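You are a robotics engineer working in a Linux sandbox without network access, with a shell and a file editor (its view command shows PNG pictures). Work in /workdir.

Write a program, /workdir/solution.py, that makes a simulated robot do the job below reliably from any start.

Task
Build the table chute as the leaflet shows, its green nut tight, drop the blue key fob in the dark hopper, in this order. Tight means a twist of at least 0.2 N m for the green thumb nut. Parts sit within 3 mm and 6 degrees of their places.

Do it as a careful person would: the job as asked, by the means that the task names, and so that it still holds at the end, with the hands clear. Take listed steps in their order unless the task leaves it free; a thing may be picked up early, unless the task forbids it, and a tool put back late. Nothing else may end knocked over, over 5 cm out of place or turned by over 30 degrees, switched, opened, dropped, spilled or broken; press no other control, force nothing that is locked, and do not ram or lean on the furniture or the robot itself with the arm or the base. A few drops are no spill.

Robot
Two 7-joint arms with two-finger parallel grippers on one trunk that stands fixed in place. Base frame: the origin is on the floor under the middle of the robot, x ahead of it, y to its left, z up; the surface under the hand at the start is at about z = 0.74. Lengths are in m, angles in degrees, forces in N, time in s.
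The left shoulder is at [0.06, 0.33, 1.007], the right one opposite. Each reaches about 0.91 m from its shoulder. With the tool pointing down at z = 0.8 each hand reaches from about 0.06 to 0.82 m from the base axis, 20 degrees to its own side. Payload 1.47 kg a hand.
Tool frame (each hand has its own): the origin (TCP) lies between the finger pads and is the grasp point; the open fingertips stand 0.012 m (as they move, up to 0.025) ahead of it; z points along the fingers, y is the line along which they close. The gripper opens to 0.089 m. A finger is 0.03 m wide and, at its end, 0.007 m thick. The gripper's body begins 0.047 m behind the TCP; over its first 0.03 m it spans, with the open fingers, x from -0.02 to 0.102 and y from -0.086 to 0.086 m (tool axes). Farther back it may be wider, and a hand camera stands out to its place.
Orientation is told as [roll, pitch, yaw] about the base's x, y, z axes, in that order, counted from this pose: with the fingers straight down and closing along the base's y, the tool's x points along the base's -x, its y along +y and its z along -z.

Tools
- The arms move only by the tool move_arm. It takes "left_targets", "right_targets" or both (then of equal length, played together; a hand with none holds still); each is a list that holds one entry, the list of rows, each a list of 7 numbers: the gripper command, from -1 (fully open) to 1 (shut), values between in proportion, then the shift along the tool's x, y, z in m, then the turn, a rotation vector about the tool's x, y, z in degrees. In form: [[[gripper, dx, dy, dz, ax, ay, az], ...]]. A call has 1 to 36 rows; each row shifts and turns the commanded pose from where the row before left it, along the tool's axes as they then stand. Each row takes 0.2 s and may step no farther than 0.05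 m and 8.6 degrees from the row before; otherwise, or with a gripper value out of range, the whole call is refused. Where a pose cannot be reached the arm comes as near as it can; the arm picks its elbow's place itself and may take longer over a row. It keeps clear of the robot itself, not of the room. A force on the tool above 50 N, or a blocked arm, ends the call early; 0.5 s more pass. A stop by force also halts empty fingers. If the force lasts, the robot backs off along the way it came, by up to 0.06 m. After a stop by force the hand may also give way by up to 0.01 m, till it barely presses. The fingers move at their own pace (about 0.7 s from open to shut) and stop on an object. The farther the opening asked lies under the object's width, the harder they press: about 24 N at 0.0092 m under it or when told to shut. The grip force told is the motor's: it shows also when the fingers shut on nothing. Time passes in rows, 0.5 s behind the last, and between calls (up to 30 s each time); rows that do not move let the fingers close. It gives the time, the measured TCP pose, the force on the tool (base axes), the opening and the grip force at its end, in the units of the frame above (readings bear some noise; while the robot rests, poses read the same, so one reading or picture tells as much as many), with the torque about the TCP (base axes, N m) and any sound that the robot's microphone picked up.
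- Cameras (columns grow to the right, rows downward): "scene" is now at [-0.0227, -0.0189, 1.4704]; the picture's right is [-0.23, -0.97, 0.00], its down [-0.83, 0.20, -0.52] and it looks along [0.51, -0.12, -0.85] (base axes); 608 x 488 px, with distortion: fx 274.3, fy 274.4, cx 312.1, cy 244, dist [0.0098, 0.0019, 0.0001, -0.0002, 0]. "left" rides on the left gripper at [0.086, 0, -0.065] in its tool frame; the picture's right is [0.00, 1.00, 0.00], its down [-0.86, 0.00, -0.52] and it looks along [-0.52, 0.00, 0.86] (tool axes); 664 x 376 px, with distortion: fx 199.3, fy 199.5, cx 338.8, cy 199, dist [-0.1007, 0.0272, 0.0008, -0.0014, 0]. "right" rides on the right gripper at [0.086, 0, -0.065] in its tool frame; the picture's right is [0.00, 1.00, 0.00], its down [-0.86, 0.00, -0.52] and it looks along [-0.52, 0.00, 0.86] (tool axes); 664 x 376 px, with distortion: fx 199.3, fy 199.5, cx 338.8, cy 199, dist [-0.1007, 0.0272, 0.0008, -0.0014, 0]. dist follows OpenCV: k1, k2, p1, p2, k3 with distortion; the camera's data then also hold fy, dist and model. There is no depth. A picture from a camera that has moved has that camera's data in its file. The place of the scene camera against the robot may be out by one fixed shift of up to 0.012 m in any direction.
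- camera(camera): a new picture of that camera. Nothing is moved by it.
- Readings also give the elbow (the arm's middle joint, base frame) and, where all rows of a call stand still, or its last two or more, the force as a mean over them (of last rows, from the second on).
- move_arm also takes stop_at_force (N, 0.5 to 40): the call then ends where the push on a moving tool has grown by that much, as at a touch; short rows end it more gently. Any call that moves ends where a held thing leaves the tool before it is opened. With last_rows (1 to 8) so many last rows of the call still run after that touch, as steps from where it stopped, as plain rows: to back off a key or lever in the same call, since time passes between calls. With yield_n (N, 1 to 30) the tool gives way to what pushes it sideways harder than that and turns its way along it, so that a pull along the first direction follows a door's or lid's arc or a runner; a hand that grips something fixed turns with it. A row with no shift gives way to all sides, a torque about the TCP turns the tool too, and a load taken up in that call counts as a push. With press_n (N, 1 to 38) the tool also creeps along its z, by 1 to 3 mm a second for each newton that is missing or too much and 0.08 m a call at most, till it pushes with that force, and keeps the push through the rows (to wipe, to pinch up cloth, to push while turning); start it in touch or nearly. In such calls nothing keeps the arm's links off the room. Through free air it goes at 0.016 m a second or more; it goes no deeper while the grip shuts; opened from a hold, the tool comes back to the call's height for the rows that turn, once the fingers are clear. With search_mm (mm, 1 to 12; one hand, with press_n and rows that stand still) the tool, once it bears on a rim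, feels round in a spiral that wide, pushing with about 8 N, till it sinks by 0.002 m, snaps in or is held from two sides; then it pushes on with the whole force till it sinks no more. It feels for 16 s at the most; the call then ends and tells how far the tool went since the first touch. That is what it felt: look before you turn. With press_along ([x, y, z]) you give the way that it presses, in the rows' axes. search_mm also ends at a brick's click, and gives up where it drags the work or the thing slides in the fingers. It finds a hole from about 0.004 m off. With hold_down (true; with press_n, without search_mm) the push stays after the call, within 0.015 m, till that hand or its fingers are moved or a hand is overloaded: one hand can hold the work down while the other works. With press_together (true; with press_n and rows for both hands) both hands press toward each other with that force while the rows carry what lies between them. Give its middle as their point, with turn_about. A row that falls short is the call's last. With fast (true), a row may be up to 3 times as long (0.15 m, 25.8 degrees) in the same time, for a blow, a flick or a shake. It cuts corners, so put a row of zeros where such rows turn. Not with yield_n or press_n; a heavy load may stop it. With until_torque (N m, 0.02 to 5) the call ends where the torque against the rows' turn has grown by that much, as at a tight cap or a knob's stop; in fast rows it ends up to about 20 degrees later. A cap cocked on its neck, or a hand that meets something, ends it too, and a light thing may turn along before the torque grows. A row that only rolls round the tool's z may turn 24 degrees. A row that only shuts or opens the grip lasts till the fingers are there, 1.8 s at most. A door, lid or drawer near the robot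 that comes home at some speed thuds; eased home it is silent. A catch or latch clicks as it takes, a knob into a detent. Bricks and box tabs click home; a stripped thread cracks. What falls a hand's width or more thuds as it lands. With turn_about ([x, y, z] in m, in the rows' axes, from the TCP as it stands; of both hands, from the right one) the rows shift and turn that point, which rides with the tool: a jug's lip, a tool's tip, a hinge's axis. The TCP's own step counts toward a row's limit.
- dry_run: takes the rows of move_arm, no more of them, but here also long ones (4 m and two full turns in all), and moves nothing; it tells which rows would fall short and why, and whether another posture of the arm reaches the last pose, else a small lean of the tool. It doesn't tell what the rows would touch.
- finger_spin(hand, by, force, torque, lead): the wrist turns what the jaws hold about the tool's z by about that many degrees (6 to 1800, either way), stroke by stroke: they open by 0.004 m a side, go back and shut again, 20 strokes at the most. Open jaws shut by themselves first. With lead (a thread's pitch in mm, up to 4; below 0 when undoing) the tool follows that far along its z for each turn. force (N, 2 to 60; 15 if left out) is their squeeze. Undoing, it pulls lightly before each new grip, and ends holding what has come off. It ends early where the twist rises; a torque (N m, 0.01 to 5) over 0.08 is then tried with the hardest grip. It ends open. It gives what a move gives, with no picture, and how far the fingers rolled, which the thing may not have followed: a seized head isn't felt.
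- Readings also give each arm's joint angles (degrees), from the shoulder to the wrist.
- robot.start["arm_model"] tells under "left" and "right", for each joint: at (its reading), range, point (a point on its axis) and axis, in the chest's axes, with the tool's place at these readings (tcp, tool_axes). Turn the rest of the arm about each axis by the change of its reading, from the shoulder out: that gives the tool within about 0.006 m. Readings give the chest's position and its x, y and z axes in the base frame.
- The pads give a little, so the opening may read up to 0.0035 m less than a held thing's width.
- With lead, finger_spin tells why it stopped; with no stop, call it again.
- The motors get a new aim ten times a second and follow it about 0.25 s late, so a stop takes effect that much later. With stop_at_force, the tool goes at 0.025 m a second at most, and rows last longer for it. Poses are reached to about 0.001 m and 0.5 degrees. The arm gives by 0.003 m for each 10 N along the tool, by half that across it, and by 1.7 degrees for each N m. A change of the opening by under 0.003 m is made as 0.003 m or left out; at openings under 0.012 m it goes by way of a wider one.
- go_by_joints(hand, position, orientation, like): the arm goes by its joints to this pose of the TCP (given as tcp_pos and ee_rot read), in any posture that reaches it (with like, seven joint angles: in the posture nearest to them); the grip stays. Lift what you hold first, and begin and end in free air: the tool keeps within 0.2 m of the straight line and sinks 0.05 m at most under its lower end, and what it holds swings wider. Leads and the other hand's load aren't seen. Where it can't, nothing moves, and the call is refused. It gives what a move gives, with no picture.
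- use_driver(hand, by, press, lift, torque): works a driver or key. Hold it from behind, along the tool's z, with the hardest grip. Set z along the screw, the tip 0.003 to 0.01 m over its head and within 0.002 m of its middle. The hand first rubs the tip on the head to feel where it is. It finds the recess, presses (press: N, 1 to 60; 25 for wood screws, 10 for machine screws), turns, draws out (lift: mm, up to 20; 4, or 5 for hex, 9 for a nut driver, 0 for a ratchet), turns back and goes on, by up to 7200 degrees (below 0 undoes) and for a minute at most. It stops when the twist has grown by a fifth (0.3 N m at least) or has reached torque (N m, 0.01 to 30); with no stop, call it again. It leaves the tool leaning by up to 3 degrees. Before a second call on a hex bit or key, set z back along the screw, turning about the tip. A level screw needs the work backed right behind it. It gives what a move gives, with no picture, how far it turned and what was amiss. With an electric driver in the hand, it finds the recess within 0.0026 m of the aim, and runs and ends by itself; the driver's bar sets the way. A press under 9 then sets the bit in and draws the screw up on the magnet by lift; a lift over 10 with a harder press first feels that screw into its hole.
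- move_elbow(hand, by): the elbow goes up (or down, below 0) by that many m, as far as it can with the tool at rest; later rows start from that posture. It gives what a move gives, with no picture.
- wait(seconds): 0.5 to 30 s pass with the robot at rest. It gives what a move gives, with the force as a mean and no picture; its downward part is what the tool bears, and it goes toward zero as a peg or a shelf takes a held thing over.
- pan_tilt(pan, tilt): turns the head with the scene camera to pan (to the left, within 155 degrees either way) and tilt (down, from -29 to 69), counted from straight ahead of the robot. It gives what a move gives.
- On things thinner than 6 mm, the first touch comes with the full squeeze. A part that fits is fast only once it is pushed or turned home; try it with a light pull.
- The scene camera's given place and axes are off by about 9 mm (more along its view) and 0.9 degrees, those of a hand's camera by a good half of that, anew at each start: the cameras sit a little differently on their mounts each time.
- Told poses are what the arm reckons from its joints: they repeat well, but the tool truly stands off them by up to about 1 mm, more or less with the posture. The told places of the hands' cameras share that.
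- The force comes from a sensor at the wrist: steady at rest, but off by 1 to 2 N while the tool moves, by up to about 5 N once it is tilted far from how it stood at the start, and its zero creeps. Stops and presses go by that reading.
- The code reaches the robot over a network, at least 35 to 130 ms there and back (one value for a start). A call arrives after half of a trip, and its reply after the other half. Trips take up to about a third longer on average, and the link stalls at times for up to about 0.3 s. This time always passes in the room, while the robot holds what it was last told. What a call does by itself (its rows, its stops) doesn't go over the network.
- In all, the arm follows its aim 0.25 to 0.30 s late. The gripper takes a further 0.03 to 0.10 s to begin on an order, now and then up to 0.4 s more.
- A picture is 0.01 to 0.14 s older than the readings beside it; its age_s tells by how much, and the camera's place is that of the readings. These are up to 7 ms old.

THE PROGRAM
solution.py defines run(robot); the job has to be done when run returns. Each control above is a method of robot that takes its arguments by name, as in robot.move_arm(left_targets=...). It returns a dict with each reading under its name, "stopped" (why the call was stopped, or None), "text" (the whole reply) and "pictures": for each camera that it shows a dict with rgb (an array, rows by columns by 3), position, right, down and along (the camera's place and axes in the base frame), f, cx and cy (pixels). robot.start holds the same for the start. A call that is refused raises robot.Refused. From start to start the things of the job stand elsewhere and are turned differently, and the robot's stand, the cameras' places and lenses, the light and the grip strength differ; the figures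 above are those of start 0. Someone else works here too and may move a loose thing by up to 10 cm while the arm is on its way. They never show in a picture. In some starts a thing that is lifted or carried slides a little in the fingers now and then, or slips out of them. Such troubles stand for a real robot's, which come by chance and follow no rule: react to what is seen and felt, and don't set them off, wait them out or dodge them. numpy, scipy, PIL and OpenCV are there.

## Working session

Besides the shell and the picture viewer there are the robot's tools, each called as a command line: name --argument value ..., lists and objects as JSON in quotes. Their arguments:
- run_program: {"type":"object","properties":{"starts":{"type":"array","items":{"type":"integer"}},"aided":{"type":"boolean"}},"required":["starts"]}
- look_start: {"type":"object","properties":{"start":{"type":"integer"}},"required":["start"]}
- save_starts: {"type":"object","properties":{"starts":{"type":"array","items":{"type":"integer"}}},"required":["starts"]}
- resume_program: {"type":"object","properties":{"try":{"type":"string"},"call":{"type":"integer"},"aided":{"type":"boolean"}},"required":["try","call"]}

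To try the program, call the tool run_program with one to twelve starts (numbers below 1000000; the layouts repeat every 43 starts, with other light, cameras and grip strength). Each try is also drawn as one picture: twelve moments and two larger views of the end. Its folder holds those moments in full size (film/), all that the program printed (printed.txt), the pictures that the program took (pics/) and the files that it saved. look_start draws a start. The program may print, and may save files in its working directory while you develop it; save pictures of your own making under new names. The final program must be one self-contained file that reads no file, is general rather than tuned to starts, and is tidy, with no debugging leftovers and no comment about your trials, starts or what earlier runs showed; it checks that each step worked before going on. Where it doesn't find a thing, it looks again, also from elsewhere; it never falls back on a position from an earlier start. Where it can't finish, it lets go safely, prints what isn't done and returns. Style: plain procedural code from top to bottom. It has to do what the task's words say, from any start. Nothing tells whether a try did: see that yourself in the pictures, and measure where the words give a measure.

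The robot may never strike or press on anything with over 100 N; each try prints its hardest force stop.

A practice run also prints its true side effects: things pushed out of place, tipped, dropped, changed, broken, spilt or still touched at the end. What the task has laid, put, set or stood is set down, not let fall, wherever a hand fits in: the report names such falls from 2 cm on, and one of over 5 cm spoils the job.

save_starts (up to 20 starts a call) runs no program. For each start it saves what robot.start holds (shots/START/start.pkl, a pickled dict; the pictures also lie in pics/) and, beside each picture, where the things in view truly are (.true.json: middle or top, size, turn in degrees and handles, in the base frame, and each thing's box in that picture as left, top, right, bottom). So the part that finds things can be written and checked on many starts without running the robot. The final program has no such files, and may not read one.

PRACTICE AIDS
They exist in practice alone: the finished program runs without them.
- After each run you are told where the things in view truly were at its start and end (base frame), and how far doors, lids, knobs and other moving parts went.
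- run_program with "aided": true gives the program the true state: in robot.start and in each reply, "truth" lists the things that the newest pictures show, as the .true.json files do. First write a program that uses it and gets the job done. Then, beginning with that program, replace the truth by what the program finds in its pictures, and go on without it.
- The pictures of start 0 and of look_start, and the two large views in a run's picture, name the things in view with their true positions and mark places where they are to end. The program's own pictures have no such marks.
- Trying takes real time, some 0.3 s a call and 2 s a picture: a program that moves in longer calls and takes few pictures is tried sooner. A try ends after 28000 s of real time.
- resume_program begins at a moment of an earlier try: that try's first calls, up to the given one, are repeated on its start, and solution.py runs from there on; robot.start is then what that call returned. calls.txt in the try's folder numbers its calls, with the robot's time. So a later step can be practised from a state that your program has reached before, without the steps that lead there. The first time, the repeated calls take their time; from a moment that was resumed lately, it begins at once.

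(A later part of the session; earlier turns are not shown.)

```bash
cd /workdir; cat src/h_plan.py
```

```text
# ---------------------------------------------------------------- where the parts belong, and how they are held

ORDER = ("short pillar", "medium pillar", "tall pillar", "low section", "medium section", "high section",
         "hopper", "nut", "guard", "sign", "fob")
SOCKET_DEPTH, SOCKET_BACK = 14.0, 6.8    # a section's socket: how deep it is, and how far uphill of the middle
STAND_OFF, LIFT = 0.08, 0.04        # a hand looks from so far behind its grip, and lifts by so much
HOVER = 0.012                       # a held part is looked at so high over the mouth of its seat
PITCH, THREAD, TIGHT = 0.001, 0.0055, 0.2       # the nut's pitch, its way down the stud, and its twist when tight
NUT_OPENING, OVER_ARM = 36.0, 0.0035            # between strokes: the opening, and the fingers' height over the hopper's arm
MOST_TILT = 72                      # how far (degrees) the fingers may point away from straight down
FAILED = []                         # the hands and tool poses with which this step has gone wrong


def seat_of(name):
    """A part's place on the plate, and how far it goes in (m)."""
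    if name in SOCKET_Y:
        x, y, z, yaw, depth = 0, SOCKET_Y[name], PLATE_TOP, 0, 18
    elif name in PILLAR_UNDER:
        pillar = PILLAR_UNDER[name]
        x, y, yaw, depth = 0, SOCKET_Y[pillar] - SOCKET_BACK, -90, SOCKET_DEPTH
        z = PLATE_TOP + PILLAR_HEIGHT[pillar] - depth
    else:
        x, y, z, yaw, depth = {"hopper": (MAST_X - HOPPER_HOLE, MAST_Y, MAST_TOP, -90, STUD_TOP - MAST_TOP),
                               "nut": (MAST_X, MAST_Y, MAST_TOP + HOPPER_ARM, 0, STUD_TOP - MAST_TOP - HOPPER_ARM),
                               "guard": (*GUARD_SLOT, PLATE_TOP, 0, 17.5), "sign": (*SIGN_SLOT, PLATE_TOP, -90, 11),
                               "fob": (MAST_X - HOPPER_HOLE, MAST_Y, MAST_TOP + 12, 45, HOPPER_RIM - 12)}[name]
    return shift(x * MM, y * MM, z * MM) @ turn("z", yaw), depth * MM


def hover_over(move):
    """Where the held thing waits over its goal; a section keeps clear of the one below it."""
    aside = 0.004 * PLACES["plate"][:3, 1] * (move["home"] and move["name"] in PILLAR_UNDER)
    return shift(*aside) @ raised(move["goal"], move["rise"])


def likenesses(name):
    """The turns of a part that make no difference to the job."""
    middle = MODELS[name]["middle"]
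    if name in SOCKET_Y:
        turns = [turn("z", yaw) @ turn("x", flip) for yaw in range(0, 360, 90) for flip in (0, 180)]
    elif name == "fob":
        turns = [turn("z", yaw) @ turn("x", flip) for yaw in range(0, 360, 45) for flip in (0, 90, 180, 270)]
    else:
        turns = [turn("z", yaw) for yaw in range(0, 360, {"nut": 15, "sign": 180}.get(name, 360))]
    return [shift(*middle) @ pose @ shift(*-middle) for pose in turns]


def homes_of(name):
    return [PLACES["plate"] @ seat_of(name)[0] @ pose for pose in likenesses(name)]


def pinches_of(name):
    """Where a part can be pinched (mm): (closing axis, width, middle of the pinch, reach past it, demerit)."""
    x, y, z = np.eye(3)
    if name in PILLAR_HEIGHT:
        return [(axis, 19.8, (0, 0, height), past, demerit)
                for end, past, demerit in ((20, 17, 0), (13, 11, 0.7), (13, 2, 2.5), (13, -4, 4))
                for height in (end, PILLAR_HEIGHT[name] - end) for axis in (x, y)]
    if name in PILLAR_UNDER:
        top, length = {"low section": (43, 64.8), "medium section": (47, 64.8), "high section": (66, 68)}[name]
        return ([(y, 55.6, (offset, 0, top - max(offset, 0) / 2), 12, abs(offset) / 15) for offset in (0, -12, 12, -21, 21)]
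                + [(y, 55.6, (offset, 0, 18), 12, 2) for offset in (16, -16)]
                + [(y, 2.8, (0, side, top + 5), 9, 5) for side in (26.4, -26.4)]
                + [(x, length, (32.4 - length / 2, side, 22), 12, 4) for side in (20, -20)])
    funnel = [turn("z", yaw)[:3, :3] for yaw in (0, 180, 270)]
    return {"hopper": [(x, 32, (0, along, 7), 5.5, abs(along - HOPPER_HOLE) / 12) for along in (HOPPER_HOLE, 72, 62)]
                      + [(side @ (0.907, 0, -0.421), 3.3, side @ (35.9, 0, 36), 8, 8) for side in funnel],
            "nut": [(turn("z", yaw)[:3, 0], 27.2, (0, 0, 8), 3.5, 0) for yaw in range(0, 180, 15)],
            "guard": [(x, 58, (0, 0.454 * (along - 54.2), along), 9, 0) for along in (52, 58, 64, 70, 76)]
                     + [(x, 40.2, (0, 0, along), 7, 1.5) for along in (12, 22, 30)],
            "sign": [(x, 60, (0, across, 26), 9, abs(across) / 12) for across in (0, 6, -6, 10, -10)] + [(y, 4.8, (0, 0, 26), 9, 0)],
            "fob": [(y, 5.6, (0, 0, 13), 6, 0), (z, 18.6, (0, 0, 9.3), 4, 0), (x, 44.6, (0, 0, 12), 5, 2)]}[name]


def tilt_of(tool):
    return np.degrees(np.arccos(np.clip(-tool[2, 2], -1, 1)))


def pad_contact(name, hold, width):
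    """The area (mm2) in which the lesser pad touches the part."""
    patch = np.mgrid[-15:16, 0:1, fingertip(width) - 34.5:fingertip(width)].reshape(3, -1).T
    return min(np.sum(depth_in(MODELS[name], carry(hold, (patch + (0, side * (width / 2 - 0.8), 0)) * MM)) < 0)
               for side in (1, -1))


def grips_for(name, pose):
    """The ways to hold a thing that lies at this pose. A grip's hold is the tool's pose in the thing's frame."""
    floor = max(carry(pose, MODELS[name]["corners"])[:, 2].min(), TABLE_Z)
    grips = []
    for across, width, middle, past, demerit in pinches_of(name):
        if abs(pose[2, :3] @ across) > 0.75:
            continue
        first = unit(across[2] * across - UP) if abs(across[2]) < 0.5 else np.array([1.0, 0, 0])
        tips = box(-15.5, 15.5, -width / 2 - 7, width / 2 + 7, fingertip(width), fingertip(width)) * MM
        for angle in np.radians(np.arange(0, 360, 10)):
            along = first * np.cos(angle) + np.cross(across, first) * np.sin(angle)
            tool = pose @ pose_of((middle + along * (past - fingertip(width))) * MM,
                                  np.c_[np.cross(across, along), across, along])
            if tilt_of(tool) > MOST_TILT:
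                continue
            sunk = floor + 1.2 * MM - carry(tool, tips)[:, 2].min()
            if sunk > 0 and abs(tool[2, 0]) > 0.1:
                tool = tool @ shift(x=np.clip(sunk / tool[2, 0], -8 * MM, 8 * MM))
                sunk = floor + 1.2 * MM - carry(tool, tips)[:, 2].min()
            for lift in {max(sunk + extra * MM, 0) for extra in ((0, 3, 6.5) if name in ("guard", "sign", "fob") else (0,))}:
                hold = inverse(pose) @ raised(tool, lift)
                area = pad_contact(name, hold, width)
                if area >= 12:
                    flaw = demerit + 15 / area ** 0.5 - 0.4
                    grips += [{"name": name, "hold": hold @ turn("z", roll), "width": width, "flaw": flaw} for roll in (0, 180)
                              if gap_between(MODELS[name], np.eye(4), hand_model(width + 3), hold @ turn("z", roll), MM) > 0]
    return grips


# ---------------------------------------------------------------- room and reach

def gap_between(model, pose, other, other_pose, enough):
    """The distance between two solids, or enough if it is more than that."""
    gap, to_other = enough, inverse(other_pose) @ pose
    for a, b, to_b in ((other, model, inverse(to_other)), (model, other, to_other)):
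        if (np.abs(carry(to_b, a["middle"]) - b["middle"]) > b["half"] + np.abs(to_b[:3, :3]) @ a["half"] + enough).any():
            break
        points = carry(to_b, a["points"])
        points = points[(np.abs(points - b["middle"]) < b["half"] + enough).all(axis=1)]
        if len(points):
            gap = min(gap, depth_in(b, points).min())
    return gap


def room_for(model, pose, skip=(), enough=0.03):
    """How far a solid at this pose is from the table and from all things but those to skip."""
    gaps = [gap_between(model, pose, BODIES[name], place, enough) for name, place in PLACES.items() if name not in skip]
    return min(gaps + [enough] + [carry(pose, model["corners"])[:, 2].min() - TABLE_Z] * ("table" not in skip))


def forearm_room(hand, joints):
    """How far the wrist and the forearm are from the table and all things."""
    _, elbows, wrists = arm_poses(ARMS[hand], joints)
    points = wrists + np.linspace(0, 0.8, 7)[:, None] * (elbows - wrists)
    gaps = [depth_in(BODIES[name], carry(inverse(place), points)).min() for name, place in PLACES.items()]
    return min(gaps + [points[:, 2].min() - TABLE_Z]) - 0.055


def openings(width):
    """The openings (mm) with which a hand may come to a thing of this width or leave it, widest first."""
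    return [min(max(width + extra, 13), OPEN) for extra in (20, 12, 7)]


def reach_cost(hand, tool, ways):
    """What it costs the arm to reach this pose and the ends of the ways that lead to it; inf if it can't."""
    joints, cost = best_posture(ARMS[hand], tool)
    for way in ways:
        if joints is not None:
            cost = max(cost, best_posture(ARMS[hand], shift(*way) @ tool, joints)[1])
    return 0.35 * cost + (tilt_of(tool) / 35) ** 2


def crowding(hand, tool, grip, way, ways_out):
    """What the nearness of other things costs a hand at a grip, as (cost, opening, way out).

    The shut hand has to pass along the way, and the open one along one of the ways out.
    """
    name, shut = grip["name"], hand_model(grip["width"])
    joints = best_posture(ARMS[hand], tool)[0]
    best = (np.inf, None, None)
    if room_for(shut, tool, [name]) < 0.7 * MM or forearm_room(hand, joints) < 0.005:
        return best
    passing = min(room_for(shut, shift(*way * share) @ tool, [name]) for share in (0.15, 0.4, 0.7, 1))
    for k, opening in enumerate(openings(grip["width"])):
        for way_out in ways_out:
            poses = [shift(*way_out * share) @ raised(tool, 0.005) for share in (0, 0.15, 0.35, 0.65, 1)]
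            room = min([passing] + [room_for(hand_model(opening), pose, [name]) for pose in poses])
            if room > 1.5 * MM:
                best = min(best, (0.5 * k + (5 * MM / room) ** 2, opening, way_out), key=lambda entry: entry[0])
            if room > 7 * MM:
                return best
    return best


def ways_back(hand, tool):
    """The straight ways between a grip and the pose from which the hand looks at it."""
    ways = [-STAND_OFF * tool[:3, 2]] + [STAND_OFF * UP] * int(tilt_of(tool) > 5)
    return [way for way in ways if np.isfinite(reach_cost(hand, tool, [way]))]


def stop_cost(hand, grip, pose, rise, known, exact):
    """What it costs to take or leave a thing at this pose, as (cost, opening, way out); by reach alone unless exact."""
    tool = pose @ grip["hold"]
    if tilt_of(tool) > MOST_TILT:
        return np.inf, None, None
    key = (hand, exact, round(grip["width"]), np.round(tool * 1e4).astype(int).tobytes())
    if key not in known:
        cost = reach_cost(hand, tool, [rise * UP])
        cost += 3 * sum(hand == other and np.less(apart(tool, failed), (0.015, 25)).all() for other, failed in FAILED)
        known[key] = (cost, None, None)
        if exact and np.isfinite(cost):
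            extra, opening, way = crowding(hand, tool, grip, rise * UP, ways_back(hand, tool))
            known[key] = (cost + extra, opening, way)
    return known[key]


def screwed(axis, degrees):
    """The motion of the nut when it is screwed down by so many degrees about the upright through a point."""
    return shift(*axis) @ shift(z=-PITCH * degrees / 360) @ turn("z", -degrees) @ shift(*-axis)


def stroke_from(hand, tool):
    """How far (degrees) the hand can screw the nut down from this pose without letting go."""
    joints, axis = best_posture(ARMS[hand], tool)[0], homes_of("nut")[0][:3, 3]
    for degrees in range(0, 180, 15):
        turned = screwed(axis, degrees + 15) @ tool
        posture, cost = best_posture(ARMS[hand], turned, joints)
        if (cost > 7 or np.abs(posture - joints).max() > 30 or forearm_room(hand, posture) < 0.005
                or room_for(hand_model(NUT_OPENING), turned, ["nut"]) < 0.0015):
            return degrees
        joints = posture
    return 180


def seating_cost(hand, grip, goal, known):
    """What it costs to press a part home in a makeshift or slanting grip, or to screw the nut down in short strokes."""
    tool = goal @ grip["hold"]
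    if grip["name"] != "nut":
        return max(grip["flaw"] - 2.5, 0) ** 2 / 2 + (max(tilt_of(tool) - 50, 0) / 4) ** 2
    key = (hand, np.round(tool * 1e4).astype(int).tobytes())
    if key not in known:
        known[key] = stroke_from(hand, tool)
    return 180 / known[key] if known[key] >= 30 else np.inf


def best_goal(hand, grip, goals, known, limit=np.inf, onward=None):
    """The best of the goals, each a (pose, rise), for a thing in this grip, if it costs less than the limit."""
    best = None
    options = [(stop_cost(hand, grip, goal, rise, known, False)[0], k) for k, (goal, rise) in enumerate(goals)]
    for least, k in sorted(options):
        if not least < limit:
            break
        goal, rise = goals[k]
        cost, *going = stop_cost(hand, grip, goal, rise, known, True)
        if cost < limit and onward:
            cost += onward(hand, grip, goal, known)
        if cost < limit:
            best, limit = {**grip, "cost": cost, "hand": hand, "goal": goal, "rise": rise, "going": going}, cost
    return best


def best_move(name, pose, goals, known, onward=None, enough=0.0):
    """The best hand and grip to bring a thing from its pose to one of the goals, or None.

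    Onward tells what is still to pay from a goal on. The search ends early at a cost that is low enough.
    """
    best, limit = None, np.inf
    grips = [grip for grip in grips_for(name, pose) if any(tilt_of(goal @ grip["hold"]) <= MOST_TILT for goal, _ in goals)]
    starts = [(grip["flaw"] + 0.3 * (hand != BUSY["hand"]), hand, grip) for grip in grips for hand in HANDS]
    starts = [(cost + stop_cost(hand, grip, pose, LIFT, known, False)[0], cost, hand, grip) for cost, hand, grip in starts]
    for least, cost, hand, grip in sorted(starts, key=lambda entry: entry[0]):
        if not least < limit or limit < enough:
            break
        if len(goals) == 1 and not best_goal(hand, grip, goals, known, limit - least):
            continue
        taking, *coming = stop_cost(hand, grip, pose, LIFT, known, True)
        move = best_goal(hand, grip, goals, known, limit - cost - taking, onward) if cost + taking < limit else None
        if move:
            limit = cost + taking + move["cost"]
            best = {**move, "cost": limit, "coming": coming}
    return best


# ---------------------------------------------------------------- choosing the next move

EASY = 10.0                         # a move that costs less needs no search for a better way
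TABLE_FRONT = -0.22                 # nothing is set down or pushed nearer to the robot, counted from the plate
NUDGE, DISH_WALL = 0.028, 0.061     # how far the dish gives way; how far from its middle shut fingers meet its wall
SHOVED = []                         # the things that have been pushed aside; the dish gives way once at most


def home_goals(name):
    return [(home, seat_of(name)[1] + HOVER) for home in homes_of(name)]


def lies_level(name, pose):
    return max(pose[2, :3] @ stance[2, :3] for stance in STANCES[name]) > np.cos(np.radians(2))


def move_home(name, pose, known, enough=0.0):
    """The best move that brings a part from this pose straight to its place, or None. A leaning part is held less truly."""
    move = best_move(name, pose, home_goals(name), known, seating_cost, enough)
    leans = name not in ("guard", "fob") and not lies_level(name, pose)
    return move and {**move, "home": True, "cost": move["cost"] + EASY * leans}


def table_stances(name):
    """Ways to set a thing down, in groups: its usual stance, its other ones, tilts from which it tips upright,
    and stances a little over the table, for when the fingers reach it first."""
    tilts = [resting_on(name, -(turn(axis, degrees) @ STANCES[name][0])[2, :3]) for axis in "xy" for degrees in (30, -30, 55, -55)]
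    squat = name in ("nut", "hopper", *PILLAR_UNDER)
    stances = STANCES[name][:2 if name == "guard" else None]
    return stances[:1], stances[1:], tilts * squat, [raised(stance, 0.006) for stance in stances]


def on_table(name, pose):
    return carry(inverse(PLACES["plate"]) @ pose, MODELS[name]["corners"])[:, 0].min() > TABLE_FRONT


def rests_for(name, stances):
    """Goals on the table in these stances, turned all ways, on free spots that are handy for both arms."""
    model, plate = MODELS[name], PLACES["plate"]
    spots = carry(plate, np.mgrid[-0.19:0.2:0.015, -0.38:0.62:0.02, 0:1].reshape(3, -1).T)
    room = np.min([depth_in(BODIES[other], carry(inverse(place), spots + height * UP))
                   for other, place in PLACES.items() if other != name for height in (0.004, 0.03)], axis=0)
    merit = np.minimum(room, model["radius"] + 0.05) - 0.25 * np.linalg.norm(spots[:, :2] - (0.42, 0), axis=1)
    spots = spots[[k for k in np.argsort(-merit) if room[k] > model["half"].min() + 0.025]]
    goals = []
    for turned in (turn("z", yaw) @ stance for stance in stances for yaw in range(0, 360, 45)):
        chosen = []
        for spot in spots:
            if len(chosen) < 2 and all(np.linalg.norm(spot - other) > 0.15 for other in chosen):
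                goal = set_at(name, turned, ground_under(spot))
                elsewhere = name not in PLACES or np.greater(apart(goal, PLACES[name]), (0.05, 40)).any()
                if elsewhere and on_table(name, goal) and room_for(model, goal, [name, "table"]) > 0.02:
                    chosen.append(spot)
                    goals.append((goal, 0.02))
    return goals


def move_by_table(name, known, onward_needed=True):
    """The best move to a rest on the table from which the part can go home, or at least stands better."""
    costs, usual = {}, STANCES[name][0][2, :3]

    def onward(hand, grip, goal, known):
        if goal.tobytes() not in costs:
            move = lies_level(name, goal) and move_home(name, goal, known, EASY / 2)
            turned_up = goal[2, :3] @ usual - PLACES[name][2, :3] @ usual
            costs[goal.tobytes()] = move["cost"] if move else 40 - 5 * turned_up if turned_up > 0.3 else np.inf
        return 3 + costs[goal.tobytes()]

    for stances in table_stances(name):
        move = best_move(name, PLACES[name], rests_for(name, stances), known, onward if onward_needed else None, 2 * EASY)
        if move:
            return {**move, "home": False}
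    return None


def goal_for_held(move, keep):
    """Plans anew for the held thing: to the same end if that is to be kept and can be reached, else to a rest."""
    name, hand, grip = move["name"], move["hand"], {**move, "hold": HELD["hold"]}
    best = None
    if keep and move["home"]:
        best = best_goal(hand, grip, home_goals(name), {}, onward=seating_cost)
    elif keep:
        best = best_goal(hand, grip, [(move["goal"], move["rise"])], {})
    for stances in table_stances(name):
        best = best or best_goal(hand, {**grip, "home": False}, rests_for(name, stances), {})
    return best


def loose_near(name, places):
    """The other loose things that lie near these places, nearest first."""
    gaps = {other: min(np.linalg.norm((middle_of(other) - place)[:2]) for place in places)
            for other in ORDER + ("dish",) if other in PLACES and other not in BUILT + [name]}
    return sorted((other for other in gaps if gaps[other] < 0.17), key=gaps.get)


def taking_cost(name, pose):
    move = best_move(name, pose, [(pose, LIFT)], {}, enough=EASY)
    return move["cost"] if move else np.inf


def shut_in_by(name):
    """A later part that the hands would hardly get at once this one is home, or None."""
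    place, home = PLACES[name], homes_of(name)[0]
    for other in loose_near(name, [middle_of(name, home)]):
        if other != "dish":
            PLACES[name] = home
            later = taking_cost(other, PLACES[other])
            PLACES[name] = place
            if later > EASY and later > taking_cost(other, PLACES[other]) + 3:
                return other
    return None


def in_the_way(name, cost):
    """The loose thing without which a part could go home for much less than this cost, or None."""
    for other in loose_near(name, [middle_of(name), middle_of(name, homes_of(name)[0])]):
        place = PLACES.pop(other)
        move = move_home(name, PLACES[name], {}, EASY) or cost == np.inf and move_by_table(name, {})
        PLACES[other] = place
        if move and move["cost"] + 6 < cost:
            return other
    return None


def best_shove(name, tools, way, slack, length):
    """The best hand and tool pose for shut fingers to come up to a thing by the slack and push it on, or None."""
    options, push = [], way * (slack + length)
    for tool in tools:
        if min(room_for(hand_model(0), shift(*push * share) @ tool, [name]) for share in (0, 0.5, 1)) > 0.7 * MM:
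            for hand in HANDS:
                cost = reach_cost(hand, tool, [push, STAND_OFF * UP])
                if np.isfinite(cost):
                    extra, _, way_out = crowding(hand, raised(tool, 0.005), {"name": name, "width": 0}, push, ways_back(hand, tool))
                    options.append({"name": name, "hand": hand, "tool": tool, "way": way, "slack": slack, "length": length,
                                    "way out": way_out, "cost": cost + extra})
    return min((option for option in options if np.isfinite(option["cost"])), key=lambda option: option["cost"], default=None)


def shove_dish(name):
    """The push against its inner wall that slides the dish a little away from where a part lies or belongs, or None."""
    ends = [middle_of(name), middle_of(name, homes_of(name)[0])]
    away = unit(min(((middle_of("dish") - end) * (1, 1, 0) for end in ends), key=np.linalg.norm))
    way = max((turn("z", yaw)[:3, :3] @ away for yaw in (0, 20, -20, 40, -40)),
              key=lambda way: room_for(BODIES["dish"], shift(*way * NUDGE) @ PLACES["dish"], ["dish", "plate", "table"], 0.005))
    x, y, z = middle_of("dish") + way * 0.035 + (0, 0, fingertip(0) * MM - 0.024)
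    tools = [fingers_down(x, y, z, np.degrees(np.arctan2(way[1], way[0])) + side) for side in (90, -90)]
    return best_shove("dish", tools, way, DISH_WALL - 0.035, NUDGE)


def poised_behind(name, tool, way):
    """The tool pose, moved to bring its shut fingertips just over the ground and just behind a thing, seen along a way."""
    tips = carry(tool, box(-15.5, 15.5, -7, 7, fingertip(0), fingertip(0)) * MM)
    tip, lowest = np.r_[tips[:, :2].mean(axis=0), tips[:, 2].min()], carry(PLACES[name], MODELS[name]["corners"])[:, 2].min()
    for back in np.arange(0.012, 0.12, 0.004):
        x, y, z = ground_under(middle_of(name) - back * way)
        poised = shift(*np.array([x, y, max(z, lowest) + 1.5 * MM]) - tip) @ tool
        if gap_between(MODELS[name], PLACES[name], hand_model(0), poised, 0.004) > 0.003:
            break
    return poised


def shove_free(name):
    """The push that brings a part out to where it can be gripped or, failing that, farther from the chute; or None."""
    place, runs = PLACES[name], []
    least = min(room_for(MODELS[name], raised(place, 0.002), [name, "table"]), MM) - MM
    for way in (turn("z", yaw)[:3, 0] for yaw in range(0, 360, 30)):
        for length in np.arange(0.01, 0.061, 0.01):
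            end = shift(*way * length) @ place
            if room_for(MODELS[name], raised(end, 0.002), [name, "table"]) < least or not (on_table(name, end) or way[0] > 0.4):
                break
            if round(length / 0.01) % 2 == 0:
                off_chute = abs(carry(inverse(PLACES["plate"]), middle_of(name, end))[0])
                runs.append((min(taking_cost(name, end), 30) - 40 * min(off_chute, 0.12) - 40 * length, length, way))
    for _, length, way in sorted(runs, key=lambda entry: entry[0]):
        for tilt in (0, 25, 45, 60):
            tools = [turn("z", yaw) @ turn("y", tilt) @ fingers_down(0, 0, 0, roll)
                     for yaw in range(0, 360, 30) for roll in range(0, 360 if tilt else 1, 90)]
            shove = best_shove(name, [poised_behind(name, tool, way) for tool in tools], way, 0.005, length)
            if shove:
                return shove
    return None


def next_move(name):
    """The move that brings a part home or, where that is hard, the move or push that makes it easier; or None."""
    other = shut_in_by(name)
    aside = other and move_by_table(other, {}, False)
    if aside:
        return aside
    known = {}
    move = move_home(name, PLACES[name], known)
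    if move is None or move["cost"] > EASY:
        options = [option for option in (move, move_by_table(name, known)) if option]
        move = min(options, key=lambda option: option["cost"], default=None)
        other = in_the_way(name, move["cost"] if move else np.inf)
        if other == "dish":
            aside = other not in SHOVED and shove_dish(name)
        elif other:
            aside = move_by_table(other, {}, False)
    return aside or move or move_by_table(name, known, False) or SHOVED.count(name) < 4 and shove_free(name) or None
```

```bash
cd /workdir; cat src/i_route.py src/j_work.py; cat dev/tail.py dev/ed.py
```

```text
# ---------------------------------------------------------------- routes through free air

MARGIN = 0.02


def held_pose(tool):
    return tool @ inverse(HELD["hold"])


def room_at(hand, tool, joints):
    """How far the arm, its hand and what it holds are from the table and all things."""
    solids = [(hand_model(width_of(hand)), tool)] + ([(BODIES[HELD["name"]], held_pose(tool))] if HELD else [])
    return min([room_for(model, pose, enough=MARGIN) for model, pose in solids] + [forearm_room(hand, joints)])


def ladder(hand, tool, joints):
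    """Poses that lead up and away from a pose step by step, each with its joint angles."""
    rungs, room = [(tool, joints)], room_at(hand, tool, joints)
    while len(rungs) < 11 and tool[2, 3] < 1.22:
        inward = unit((ARMS[hand]["shoulder"] - tool[:3, 3]) * (1, 1, 0))
        aside, options = np.cross(UP, inward), []
        for rank, way in enumerate((UP, -tool[:3, 2], UP + inward, UP - inward, inward, aside, -aside, -inward)):
            step = 0.04 * unit(way)
            posture = best_posture(ARMS[hand], shift(*step) @ tool, joints)[0]
            if posture is not None and np.abs(posture - joints).max() < 45:
                rooms = [room_at(hand, shift(*step * share) @ tool, posture) for share in (0.3, 0.65, 1)]
                options.append((min(*rooms, room + MM, 0.008) - rank * 0.1 * MM, rooms[-1], step, posture))
                if min(rooms) >= min(room, 0.008):
                    break
        least, reached, step, posture = max(options, key=lambda entry: entry[0], default=(-np.inf,) * 4)
        if least < min(room - MM, 0.003):
            break
        tool, joints, room = shift(*step) @ tool, posture, reached
        rungs.append((tool, joints))
    return rungs


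def swing_is_clear(hand, start, end, leeway):
    """Whether the arm keeps its margin on the way between two postures, and the tool its leeway from the straight line."""
    path = np.linspace(start, end, int(np.abs(end - start).max() / 2.5) + 2)
    tools = arm_poses(ARMS[hand], path)[0]
    places = tools[:, :3, 3]
    line = np.linspace(places[0], places[-1], 30)
    if (places[:, 2].min() < min(places[0, 2], places[-1, 2]) - leeway
            or np.linalg.norm(places[:, None] - line, axis=2).min(axis=1).max() > 0.13 + leeway):
        return False
    coarse_first = sorted(range(len(path)), key=lambda k: (k not in (0, len(path) - 1), k % 5))
    return all(room_at(hand, tools[k], path[k]) >= MARGIN for k in coarse_first)


def swings_between(hand, start, end, detour, leeway):
    """Clear swings from one posture to another as (pose, joints), straight or by way of a high pose; else None."""
    arm = ARMS[hand]
    last = (arm_poses(arm, end)[0][0], end)
    if not detour:
        return [last] if swing_is_clear(hand, start, end, leeway) else None
    halfway = (start + end) / 2
    for height in (1.1, 1.2, 1.28):
        tool = arm_poses(arm, halfway)[0][0]
        tool = within_reach(hand, raised(tool, max(height - tool[2, 3], 0)))
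        joints = best_posture(arm, tool, halfway)[0]
        if joints is not None and swing_is_clear(hand, start, joints, leeway) and swing_is_clear(hand, joints, end, leeway):
            return [(tool, joints), last]
    return None


def within_reach(hand, tool):
    """The pose, drawn level toward the middle of the arm's reach till the arm gets there with ease."""
    for _ in range(40):
        if best_posture(ARMS[hand], tool)[1] < 5:
            break
        tool = shift(*0.02 * unit(np.array([0.4, SIDE[hand] * 0.3, tool[2, 3]]) - tool[:3, 3])) @ tool
    return tool


def route_to(hand, target):
    """The lowest clear route as (poses to climb through, swings, poses to sink through), or None."""
    joints = best_posture(ARMS[hand], target)[0]
    if joints is None or room_at(hand, target, joints) < -0.003:
        return None
    out, back = ladder(hand, tool_of(hand), joints_of(hand)), ladder(hand, target, joints)
    free_out, free_back = ([k for k, rung in enumerate(rungs) if room_at(hand, *rung) >= MARGIN] for rungs in (out, back))
    pairs = sorted(((i, j) for i in free_out for j in free_back), key=lambda pair: pair[0] ** 2 + pair[1] ** 2)
    for detour, leeway in ((False, 0.04), (True, 0.04), (False, 0.25), (True, 0.25)):
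        for i, j in pairs[::-1][:12] if detour else pairs:
            swings = swings_between(hand, out[i][1], back[j][1], detour, leeway)
            if swings:
                return ([pose for pose, _ in out[1:i + 1]], swings[:-1] + [back[j]], [pose for pose, _ in back[:j][::-1]])
    return None


def travel(robot, hand, target):
    """Brings the tool to the target through free air; tells whether it got there unstopped."""
    distance, angle = apart(tool_of(hand), target)
    if distance < 0.012 and angle < 8:
        return glide(robot, hand, target, stop_at_force=6)
    route = route_to(hand, target)
    if route is None:
        return False
    climb, swings, sink = route
    return (glide(robot, hand, *climb) and all(swing(robot, hand, *stage) for stage in swings)
            and glide(robot, hand, *sink[:-1]) and glide(robot, hand, *sink[-1:], stop_at_force=6))


def park(robot, hand):
    """Puts a hand up and aside, turned as it needs the least motion."""
    spots = [fingers_down(0.27, SIDE[hand] * 0.55, 1.13, yaw) for yaw in range(0, 360, 30)]
    spots.sort(key=lambda spot: best_posture(ARMS[hand], spot, joints_of(hand))[1])
    return any(travel(robot, hand, spot) for spot in spots[:3])


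def use(robot, hand):
    """Makes this hand the busy one; tells whether the other is out of its way."""
    if BUSY["hand"] != hand and park(robot, BUSY["hand"]):
        BUSY["hand"] = hand
    return BUSY["hand"] == hand


# ---------------------------------------------------------------- looking round

SURVEYS = (((0.225,), 1.08, 0.10, 0), ((0.12, 0.36), 1.0, 0.07, 40), ((0.08, 0.25, 0.42), 0.95, 0.04, 20))


def nearest_hand(spot):
    return min(HANDS, key=lambda hand: np.linalg.norm(ARMS[hand]["shoulder"] - spot))


def look_round(robot, hand, spot, height, back, twist=0):
    """Views of a spot on the table from four sides."""
    views = []
    if use(robot, hand):
        set_grip(robot, hand, OPEN)
        bearing = np.degrees(np.arctan2(*(spot - ARMS[hand]["shoulder"])[1::-1])) + twist
        turns = (50, 135, 225, 310) if SIDE[hand] * joints_of(hand)[6] < 0 else (310, 225, 135, 50)
        for degrees in turns:
            tool = fingers_down(*spot[:2], height, bearing + SIDE[hand] * degrees) @ shift(x=back)
            while room_for(hand_model(OPEN), within_reach(hand, tool)) < MARGIN and tool[2, 3] < 1.15:
                tool = raised(tool, 0.03)
            if travel(robot, hand, within_reach(hand, tool)):
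                views.append(look(robot, hand))
    return views


def survey(robot, distances, height, back, twist):
    """Views of the whole table, each half by the hand on its side, at these distances from the plate's middle."""
    views = []
    for hand in sorted(HANDS, key=lambda hand: hand != BUSY["hand"]):
        for distance in distances:
            spot = carry(PLACES["plate"], np.array([0.03, 0.075 + SIDE[hand] * distance, 0]))
            views += look_round(robot, hand, spot, height, back, twist)
    return views


# ---------------------------------------------------------------- keeping track of things

def find_again(name, views, near=None):
    """Looks for a thing where it last was, in its rack and then on the table."""
    guesses = [PLACES[name]] if name in PLACES else []
    for board, racked in RACKED.items():
        if name in racked and (board in PLACES and follow(board, views) or find_board(board, views)):
            guesses.append(PLACES[board] @ shift(racked[name] * MM, 0, BOARD_TOP * MM))
    return find(name, views, near, guesses)


def search_near(robot, name, spot):
    """Looks from four sides of a spot for a thing, and for the loose things round it that are off their places."""
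    views = look_round(robot, nearest_hand(spot), spot, 0.96, 0.07)
    moved = {other: PLACES.pop(other) for other in loose_near(name, [spot]) if other != "dish" and not follow(other, views)}
    found = find_again(name, views, spot)
    for other, place in moved.items():
        if not find(other, views, middle_of(other, place)):
            PLACES[other] = place
    return found


def search_for(robot, name):
    """Looks for a thing where it last was, then over the whole table, lower each time, and close to what shows there."""
    if name in PLACES and search_near(robot, name, middle_of(name)):
        return True
    for plan in SURVEYS:
        views = survey(robot, *plan)
        spots = [middle_of(name)] if find_again(name, views) else likely_spots(name, views, STANCES[name][1], None)[:2]
        if any(search_near(robot, name, spot) for spot in spots):
            return True
    return False


def fit_in_hand(pose, views, stiffness, reaches):
    """Fits the held thing to views from its hand's camera; gives (support, pose), the pose in the tool's frame."""
    name, fingers = HELD["name"], hand_model(views[0]["width"], True)
    riding = [dict(view, told=inverse(view["tool"]) @ view["told"]) for view in views]
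    pose = fit(MODELS[name], pose, riding, stiffness, [(fingers, np.eye(4))], reaches, True)
    share = colour_shares(name, views[0]["tool"] @ pose, views[:1], [(fingers, views[0]["tool"])], True)[0]
    return support(MODELS[name], pose, riding, [(fingers, np.eye(4))], True) - 0.5 * (1 - share), pose


def has_slid(views):
    """Whether the held thing clearly sits otherwise than thought. Its hold is refined if not, and renewed if two views agree."""
    model, gripped, down = MODELS[HELD["name"]], inverse(HELD["hold"]), -views[0]["tool"][2, :3]
    pinch = shift(z=(fingertip(views[0]["width"]) - 10) * MM)
    steady, firm = fit_in_hand(gripped, views, stiffness_of((6, 1, 0.1), (0.03, 0.2, 0.03)), (4, 3, 2, 2))
    sliding = stiffness_of((0.6, 0.3, 1.5), (0.03, 2, 0.03), lever=pinch[:3, 3] - carry(gripped, model["middle"]))
    results = []
    for drop, angle in np.mgrid[0:0.013:0.004, -8:9:4].reshape(2, -1).T:
        start = shift(*drop * down) @ pinch @ turn("y", angle) @ inverse(pinch) @ gripped
        backing, pose = fit_in_hand(start, views, sliding, (6, 4, 3, 2))
        distance, angle = apart(inverse(gripped) @ pinch, inverse(pose) @ pinch)
        results.append((backing - PA * max(distance - 0.005, 0) - PB * max(angle - 5, 0), pose))
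    backing, slid = max(results, key=lambda entry: entry[0])
    moved = np.linalg.norm(carry(slid, model["corners"]) - carry(firm, model["corners"]), axis=1).max()
    clear = moved > 0.0025 and backing > max(steady + PC, 0.3)
    if len(views) > 1 or not clear:
        HELD["hold"] = inverse(slid if clear else between(gripped, firm, 0.4))
    return clear


def plate_offset(view):
    """The shift by which this view sees the plate off its place; it makes up for the arm's and the camera's errors."""
    model, place = MODELS["plate"], PLACES["plate"]
    blockers = blockers_for("plate") + [(MODELS[HELD["name"]], held_pose(view["tool"]))]
    pose = fit(model, place, [view], stiffness_of((1, 1, 0.01), (0.005, 0.005, 0.005)), blockers)
    return pose @ inverse(place)


def sits_home(name, views):
    """Whether the views show a part in its place."""
    backing, pose = settle(name, PLACES[name], views, (4, 3, 2))
    return (backing > 0.33 and min(colour_shares(name, pose, views, blockers_for(name))) > 0.3
            and np.linalg.norm(middle_of(name, pose) - middle_of(name)) < 0.004 and apart(pose, PLACES[name])[1] < 6)


# ---------------------------------------------------------------- taking

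FALLEN = []                         # the things that have slipped out of the fingers


def still_held(robot, move):
    """Whether the fingers, shut anew, stand on the thing. If they don't, it has fallen somewhere under the hand."""
    hand = move["hand"]
    set_grip(robot, hand, 0)
    if abs(width_of(hand) - move["width"]) < min(4, 0.6 * move["width"]):
        return True
    if HELD:
        FALLEN.append(move["name"])
        PLACES[move["name"]] = set_at(move["name"], STANCES[move["name"]][0], ground_under(tool_of(hand)[:3, 3]))
        HELD.clear()
    return False


def let_go(robot, hand, opening, way):
    glide(robot, hand, tool_of(hand))
    set_grip(robot, hand, opening)
    glide(robot, hand, shift(*way) @ AIMS[hand], stop_at_force=8)


def take(robot, move):
    """Comes to a thing with two looks, grips it and lifts it. Tells "held", "lost" or "again" for a new plan."""
    name, hand, (opening, way) = move["name"], move["hand"], move["coming"]
    planned = PLACES[name]
    tool = planned @ move["hold"]
    if use(robot, hand):
        set_grip(robot, hand, opening)
    if BUSY["hand"] != hand or not travel(robot, hand, shift(*way) @ tool):
        FAILED.append((hand, tool))
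        return "again"
    for share, least in ((0.5, SEEN), (0, 0.3)):
        if not follow(name, [look(robot, hand)], least):
            FAILED.append((hand, tool))
            return "lost"
        if np.linalg.norm(middle_of(name) - middle_of(name, planned)) > 0.005 or apart(planned, PLACES[name])[1] > 7:
            return "again"
        tool = PLACES[name] @ move["hold"]
        reached = glide(robot, hand, shift(*way * (share + 0.4)) @ tool, shift(*way * share) @ tool, stop_at_force=5)
        if not reached:
            break
    if not (reached and still_held(robot, move)):
        FAILED.append((hand, tool))
        let_go(robot, hand, opening, way)
        return "lost"
    HELD.update(name=name, hold=move["hold"])
    del PLACES[name]
    glide(robot, hand, raised(tool, LIFT), stop_at_force=15)
    return "held" if still_held(robot, move) else "lost"


# ---------------------------------------------------------------- putting

def height_over(hand, goal):
    return middle_of(HELD["name"], held_pose(tool_of(hand)))[2] - middle_of(HELD["name"], goal)[2]


def touch_down(robot, hand, goal, depth):
    """Lowers the held thing, slowly from just above the mouth of its seat on, till it touches."""
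    tool = goal @ HELD["hold"]
    if glide(robot, hand, raised(tool, depth + 0.006), stop_at_force=4):
        glide(robot, hand, raised(tool, -0.006), pace=0.003, stop_at_force=4)


def feel_home(robot, hand, goal, depth, reach):
    """Lowers the held part and feels round for its seat if it stands on the rim; tells whether it is in."""
    touch_down(robot, hand, goal, depth)
    if height_over(hand, goal) > 0.003:
        press_down(robot, hand, 7)
    if height_over(hand, goal) > 0.003:
        press_down(robot, hand, 12, search_mm=reach)
    if height_over(hand, goal) < depth - 0.005:
        press_down(robot, hand, 14)
    return abs(height_over(hand, goal)) < min(depth - 0.005, 0.008)


def thread_holds(robot, hand):
    """Whether the held nut resists a light pull."""
    start = tool_of(hand)
    holds = not glide(robot, hand, raised(start, 0.005), pace=0.002, stop_at_force=3)
< truncated lines 315-363 >
...til_torque=0.7 * TIGHT)
        degrees = apart(start, tool_of(hand))[1]
        turned += degrees
        set_grip(robot, hand, NUT_OPENING)
        start = raised(home, max(THREAD - PITCH * turned / 360, 0))
        glide(robot, hand, *screw_poses(axis, start, degrees, 0))
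        if apart(start, tool_of(hand))[0] > 1.3 * MM:
            AIMS[hand] = tool_of(hand)
            glide(robot, hand, start)
    return False


def lower(robot, move, view, reach):
    """Brings the held thing down to its goal from where it hovers; tells whether it is there."""
    name, hand = move["name"], move["hand"]
    if not move["home"]:
        touch_down(robot, hand, move["goal"], 0.004)
        return height_over(hand, move["goal"]) < 0.012
    goal, depth = plate_offset(view) @ move["goal"], seat_of(name)[1]
    if name == "fob":
        glide(robot, hand, raised(goal, depth) @ HELD["hold"], goal @ HELD["hold"], stop_at_force=4)
        return height_over(hand, goal) < depth / 2
    return (start_thread if name == "nut" else feel_home)(robot, hand, goal, depth, reach)


def carry_to_goal(robot, move):
    """Brings the held thing to its goal, or else to a rest on the table; gives the move that ended there, or None."""
    hand, misses, slid = move["hand"], 0, False
    for _ in range(9):
        arrived = travel(robot, hand, hover_over(move) @ HELD["hold"])
        if not still_held(robot, move):
            return None
        if not arrived:
            glide(robot, hand, raised(tool_of(hand), 0.015), stop_at_force=10)
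        view = look(robot, hand)
        slid = has_slid([view]) and not slid
        if slid:
            glide(robot, hand, *[pose for pose, _ in ladder(hand, tool_of(hand), joints_of(hand))[1:2]])
            has_slid([view, look(robot, hand)])
        else:
            if arrived and lower(robot, move, view, 4 + 3 * misses):
                return move
            if arrived:
                glide(robot, hand, raised(tool_of(hand), move["rise"] - height_over(hand, move["goal"])), stop_at_force=15)
            misses += 1
            FAILED.append((hand, move["goal"] @ HELD["hold"]))
        move = goal_for_held(move, misses < 3)
        if move is None:
            break
    return None


def put(robot, move):
    """Seats the held thing or sets it down, lets go and looks at it. Tells "home", "again", "lost" or "stuck"."""
    name, hand = move["name"], move["hand"]
    ended = carry_to_goal(robot, move)
    if ended is None:
        if HELD:
            glide(robot, hand, raised(tool_of(hand), TABLE_Z - tool_of(hand)[2, 3]), stop_at_force=4)
            PLACES[name] = held_pose(tool_of(hand))
            HELD.clear()
            let_go(robot, hand, openings(move["width"])[1], STAND_OFF * UP)
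        return "lost"
    tight = name != "nut" or not ended["home"] or tighten(robot, ended)
    PLACES[name] = ended["goal"]
    HELD.clear()
    let_go(robot, hand, *ended["going"])
    if not ended["home"]:
        return "again" if lies_level(name, PLACES[name]) and clearances(name, PLACES[name]).min() < 0.003 else "lost"
    if not tight:
        return "stuck"
    if name == "fob":
        del PLACES[name]
        return "home"
    views = [look(robot, hand)]
    if sits_home(name, views) or sits_home(name, views + look_round(robot, hand, middle_of(name), 0.96, 0.07)):
        return "home"
    return "stuck" if name == "nut" else "lost"


def shove(robot, move):
    """Pushes a thing along the ground with shut fingers. Tells "lost" for a part, which has to be looked at anew, or "again"."""
    name, hand, tool, way = move["name"], move["hand"], move["tool"], move["way"]
    SHOVED.append(name)
    if not use(robot, hand):
        return "again"
    set_grip(robot, hand, 0)
    if not travel(robot, hand, shift(*move["way out"]) @ tool):
        return "again"
    if glide(robot, hand, raised(tool, 0.005), tool, stop_at_force=4):
        glide(robot, hand, shift(*way * (move["slack"] + move["length"])) @ tool, stop_at_force=10)
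        PLACES[name] = shift(*way * max((tool_of(hand) - tool)[:3, 3] @ way - move["slack"], 0)) @ PLACES[name]
    glide(robot, hand, raised(tool, 0.005), shift(*move["way out"]) @ tool, stop_at_force=8)
    if name == "dish":
        follow(name, [look(robot, hand)])
    return "again" if name == "dish" else "lost"


# ---------------------------------------------------------------- the job

def build(robot, name):
    """Brings one part home; tells whether that worked."""
    lost = None if name in PLACES else name
    FAILED.clear()
    for _ in range(14):
        if lost and not search_for(robot, lost) and lost == name:
            return False
        move, lost = next_move(name), None
        if move is None:
            return False
        state = shove(robot, move) if "way" in move else take(robot, move)
        if state == "held":
            state = put(robot, move)
        if state in ("home", "stuck"):
            return state == "home"
        if state == "lost":
            lost = move["name"]
    return False


def take_stock(robot):
    """Finds all things, from afar first and then with close views of the plate, and again while a part is missing."""
    views = [make_view(hand, robot.start["pictures"][hand], tool_of(hand), width_of(hand)) for hand in HANDS]
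    find_plate(views)
    use(robot, "left")
    views += survey(robot, *SURVEYS[0])
    find_plate(views)
    calibrate(views, ["plate"], (6, 6, 5, 4, 3, 2), False)
    calibrate(views, ["plate"], (5, 4, 3, 2))
    find_leaflet(views)
    find_the_rest(views)
    for hand in sorted(HANDS, key=lambda hand: hand != BUSY["hand"]):
        views += look_round(robot, hand, carry(PLACES["plate"], np.array([-0.02, 0.08, 0])), 0.89, 0.03)
    calibrate(views, ["plate"], (3, 2, 2))
    find_the_rest(views)
    for plan in SURVEYS[1:]:
        if any(name not in PLACES for name in ORDER):
            views += survey(robot, *plan)
            find_the_rest(views)


def run(robot):
    note(robot.start)
    for hand in HANDS:
        ARMS[hand], AIMS[hand] = arm_geometry(robot.start, hand), tool_of(hand)
        GRIPS[hand], MOUNTS[hand] = OPEN, np.eye(4)
    take_stock(robot)
    for name in ORDER:
        if not build(robot, name):
            print("Not done:", ", ".join(ORDER[ORDER.index(name):]))
            break
        BUILT.append(name)
    park(robot, BUSY["hand"])


# ---- development logging
import pickle as _pk, time as _tm, traceback as _tb
_LOG = open('dev.txt', 'w'); _SHOTS = []; _DEPTH = [0]; _TRUTH = {}; _CALLS = [0]; _INHAND = {}; _QUIET = []
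np.set_printoptions(precision=1, suppress=True, linewidth=200)
_TN={"short pillar":"short pillar","medium pillar":"medium pillar","tall pillar":"tall pillar","low section":"low slide section","medium section":"medium slide section","high section":"high-walled slide section","hopper":"dark hopper","nut":"green thumb nut","guard":"orange dish guard","sign":"green sign","fob":"blue key fob","dish":"clear dish","print board":"print board","pillar board":"pillar board","leaflet":"chute leaflet"}
def _log(*a):
    print('%4d %6.1f ' % (_CALLS[0], READING.get('time', 0)) + '  ' * _DEPTH[0], *a, file=_LOG, flush=True)
def _brief(x):
    if isinstance(x, dict):
        if 'coming' in x:
            a, b = (PLACES[x['name']] if x['name'] in PLACES else np.eye(4)) @ x['hold'], x['goal'] @ x['hold']
            return '<%s %s c%.1f w%.0f tilt %.0f/%.0f cam %.0f/%.0f open %.0f/%.0f>' % (x['name'], x['hand'], x['cost'], x['width'], tilt_of(a), tilt_of(b), heading(a), heading(b), x['coming'][0], x['going'][0]) + ('' if x['home'] else ' TABLE %s' % (x['goal'][:3, 3] * 1000))
        if 'way' in x: return '<SHOVE %s %s c%.1f tilt %.0f by %s>' % (x['name'], x['hand'], x['cost'], tilt_of(x['tool']), x['way'] * x['length'] * 1000)
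        return 'view' if 'image' in x else 'dict'
    if isinstance(x, np.ndarray): return '%s y%.0f' % (x[:3, 3] * 1000, heading(x)) if x.shape == (4, 4) else str(x * 1000 if np.abs(x).max() < 2 else x)
    if isinstance(x, (list, tuple)): return '[%d]' % len(x) if len(x) > 3 or isinstance(x, list) else '(' + ','.join(map(_brief, x)) + ')'
    if isinstance(x, (float, np.floating)): return '%.3f' % x
    return '' if isinstance(x, _Robot) else str(x)
def _state(): return {**{k: v for k, v in PLACES.items()}, **({'held': HELD['hold']} if HELD else {})}
def _wrap(name, changes=False):
    if name not in globals(): return
    f = globals()[name]
    def g(*a, **k):
        before, t = _state(), _tm.process_time()
        if name in ('take', 'put', 'search_for', 'tighten', 'shove'): _log(name, *map(_brief, a[:2]))
        _DEPTH[0] += 1
        if name == 'tighten': _QUIET.append(1)
        try: r = f(*a, **k)
        finally: _DEPTH[0] -= 1
        extra = ''
        if name == 'tighten': _QUIET.clear()
        if changes:
            for n, p in _state().items():
                if n in before and p is not before[n] and (n == 'plate' or n not in BUILT):
                    if n == 'held': d = to_step(inverse(p) @ before[n]); d[:3] = carry(inverse(p), MODELS[HELD['name']]['middle']) - carry(inverse(before[n]), MODELS[HELD['name']]['middle'])
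                    else: d = np.r_[middle_of(n, p) - middle_of(n, before[n]), to_step(p @ inverse(before[n]))[3:]]
                    extra += ' %s%s' % (n, d * [1e3, 1e3, 1e3, 57.3, 57.3, 57.3])
        if name == 'feel_home': extra = 'seated-aim %s seated-global %s' % ((middle_of(HELD['name'], held_pose(tool_of(a[1]))) - middle_of(HELD['name'], a[2])) * 1000, (middle_of(HELD['name'], held_pose(tool_of(a[1]))) - middle_of(HELD['name'], homes_of(HELD['name'])[0])) * 1000)
        if name == 'search_near':
            t0 = _TRUTH.get(_TN[a[1]], {})
            extra = 'true %s tilt %s' % (np.array(t0.get('centre', [0] * 3)) * 1000, t0.get('tilt')) + (' err %s tilt %.0f' % ((middle_of(a[1]) - t0.get('centre', 0)) * 1000, np.degrees(np.arccos(np.clip(PLACES[a[1]][2, 2], -1, 1)))) if r else '')
        if name == 'find_the_rest': extra = str([n for n in _TN if n not in PLACES])
        if name in ('follow', 'sits_home'): extra += ' sup %.2f' % settle(a[0], PLACES[a[0]], a[1])[0]
        if name == 'take_stock': extra = 'plate %s %.2f missing %s' % (PLACES['plate'][:2, 3] * 1000, heading(PLACES['plate']), [n for n in _TN if n not in PLACES])
        _log('=', name, _brief(r), extra, 'cpu%.0f' % (_tm.process_time() - t) if _tm.process_time() - t > 1 else '')
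        return r
    globals()[name] = g
class _Robot:
    def __init__(s, r): s.r, s.start, s.Refused = r, r.start, r.Refused
    def __getattr__(s, n):
        def g(**k):
            _CALLS[0] += 1
            hand = k.get('hand') or k.get('camera') or ('left' if 'left_targets' in k else 'right')
            try: r = getattr(s.r, n)(**k)
            except s.r.Refused as e:
                _log('!REFUSED', n, e); raise
            for t in r.get('truth') or []:
                t = t if isinstance(t, dict) else {}
                if 'centre' in t:
                    old = _TRUTH.get(t['name'])
                    if old and np.linalg.norm(np.subtract(old['centre'], t['centre'])) > 0.0025 and t['name'] != _TN.get(HELD.get('name')):
                        _log('#MOVED', t['name'], old['centre'], old['yaw'], '->', t['centre'], t['yaw'], t['tilt'])
                    _TRUTH[t['name']] = t
                    if t['name'] == _TN.get(HELD.get('name')) and n != 'camera' and not _QUIET:
                        T = pose_of(r[hand + '_tcp_pos'], Rotation.from_euler('xyz', r[hand + '_ee_rot'], degrees=True).as_matrix() @ FINGERS_DOWN)
                        now = carry(inverse(T), np.array(t['centre'])) * 1000
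                        if _INHAND.get('name') == t['name'] and np.linalg.norm(now - _INHAND['at']) > 2.2:
                            _log('#SLID', t['name'], now - _INHAND['at'], 'gravity', -T[2, :3], 'tilt', _INHAND['tilt'], t['tilt'])
                        if _INHAND.get('name') != t['name'] or np.linalg.norm(now - _INHAND['at']) > 2.2: _INHAND.update(name=t['name'], at=now, tilt=t['tilt'])
            if not HELD: _INHAND.clear()
            if n == 'camera':
                pic = {a: b for a, b in r['pictures'][hand].items() if a != 'rgb'}
                _SHOTS.append(dict(call=_CALLS[0], hand=hand, pic=pic, tool=tool_of(hand), width=width_of(hand), places=dict(PLACES), mounts=dict(MOUNTS), held=dict(HELD), built=list(BUILT), truth=r.get('truth'), reading={a: b for a, b in READING.items() if a not in ('pictures', 'truth', 'text', 'arm_model')}))
                t = _TRUTH.get(_TN.get(HELD.get('name')))
                _log('.look', hand, 'held err %s yaw %s tilt %s' % ((middle_of(HELD['name'], held_pose(tool_of(hand))) - t['centre']) * 1000, t['yaw'], t['tilt']) if t and r.get('truth') else '')
                return r
            rows = (k.get('left_targets') or k.get('right_targets') or [[]])[0]
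            opts = {a: b for a, b in k.items() if a not in ('left_targets', 'right_targets', 'hand', 'position', 'orientation', 'like', 'press_along')}
            odd = ''
            if n == 'go_by_joints':
                odd = 'dt%.1f dq%.0f off%.0f' % (r['time'] - READING['time'], np.abs(np.subtract(k['like'], joints_of(hand))).max(), np.abs(np.subtract(k['like'], r[hand + '_joint angles'])).max())
            said = [l for l in r['text'].split('\n') if l.strip() and l.split(':')[0].strip() not in r]
            _log('.' + n, hand[0], len(rows) or '', opts or '', odd, np.array(r[hand + '_tcp_pos']) * 1000, 'F', np.array(r[hand + '_force']), 'M%.2f nut %s %s' % (r[hand + '_moment'][2], _TRUTH.get(_TN['nut'], {}).get('yaw'), _TRUTH.get(_TN['nut'], {}).get('centre', [0] * 3)[2]) if HELD.get('name') == 'nut' else '', 'w%.1f' % (r[hand + '_grip_width'] * 1000), (r['stopped'] or '').split('; the commanded')[0].replace('the force on the tool changed by as much as was asked', 'touch').replace('stopped in ', '').replace(' (%s hand)' % hand, ''), ' | '.join(said)[:400],
                 {a: r[a] for a in r if a not in s.start and a not in ('stopped', 'text', 'truth') and not any(w in a for w in ('mean force', 'joints allow', 'stopped in'))} or '')
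            return r
        return g
for _n in ('take', 'put', 'next_move', 'park', 'take_stock', 'search_for', 'search_near', 'tighten', 'feel_home', 'goal_for_held', 'start_thread', 'find_again', 'find_the_rest', 'shove', 'in_the_way', 'plate_offset'): _wrap(_n)
for _n in ('follow', 'has_slid', 'sits_home'): _wrap(_n, True)
_run = run
def run(robot):
    try: _run(_Robot(robot))
    except Exception:
        _log(_tb.format_exc()); print(_tb.format_exc()[-600:])
    _pk.dump(_SHOTS, open('shots.pkl', 'wb'))
def edit(p,*pairs):
    s=open(p).read()
    for a,b in pairs:
        assert a in s,(p,a)
        s=s.replace(a,b)
    open(p,'w').write(s)
def cut(p,a,b,new=''):
    s=open(p).read();i=s.index(a);j=s.index(b,i+1) if b else len(s)
    open(p,'w').write(s[:i]+new+s[j:])
```

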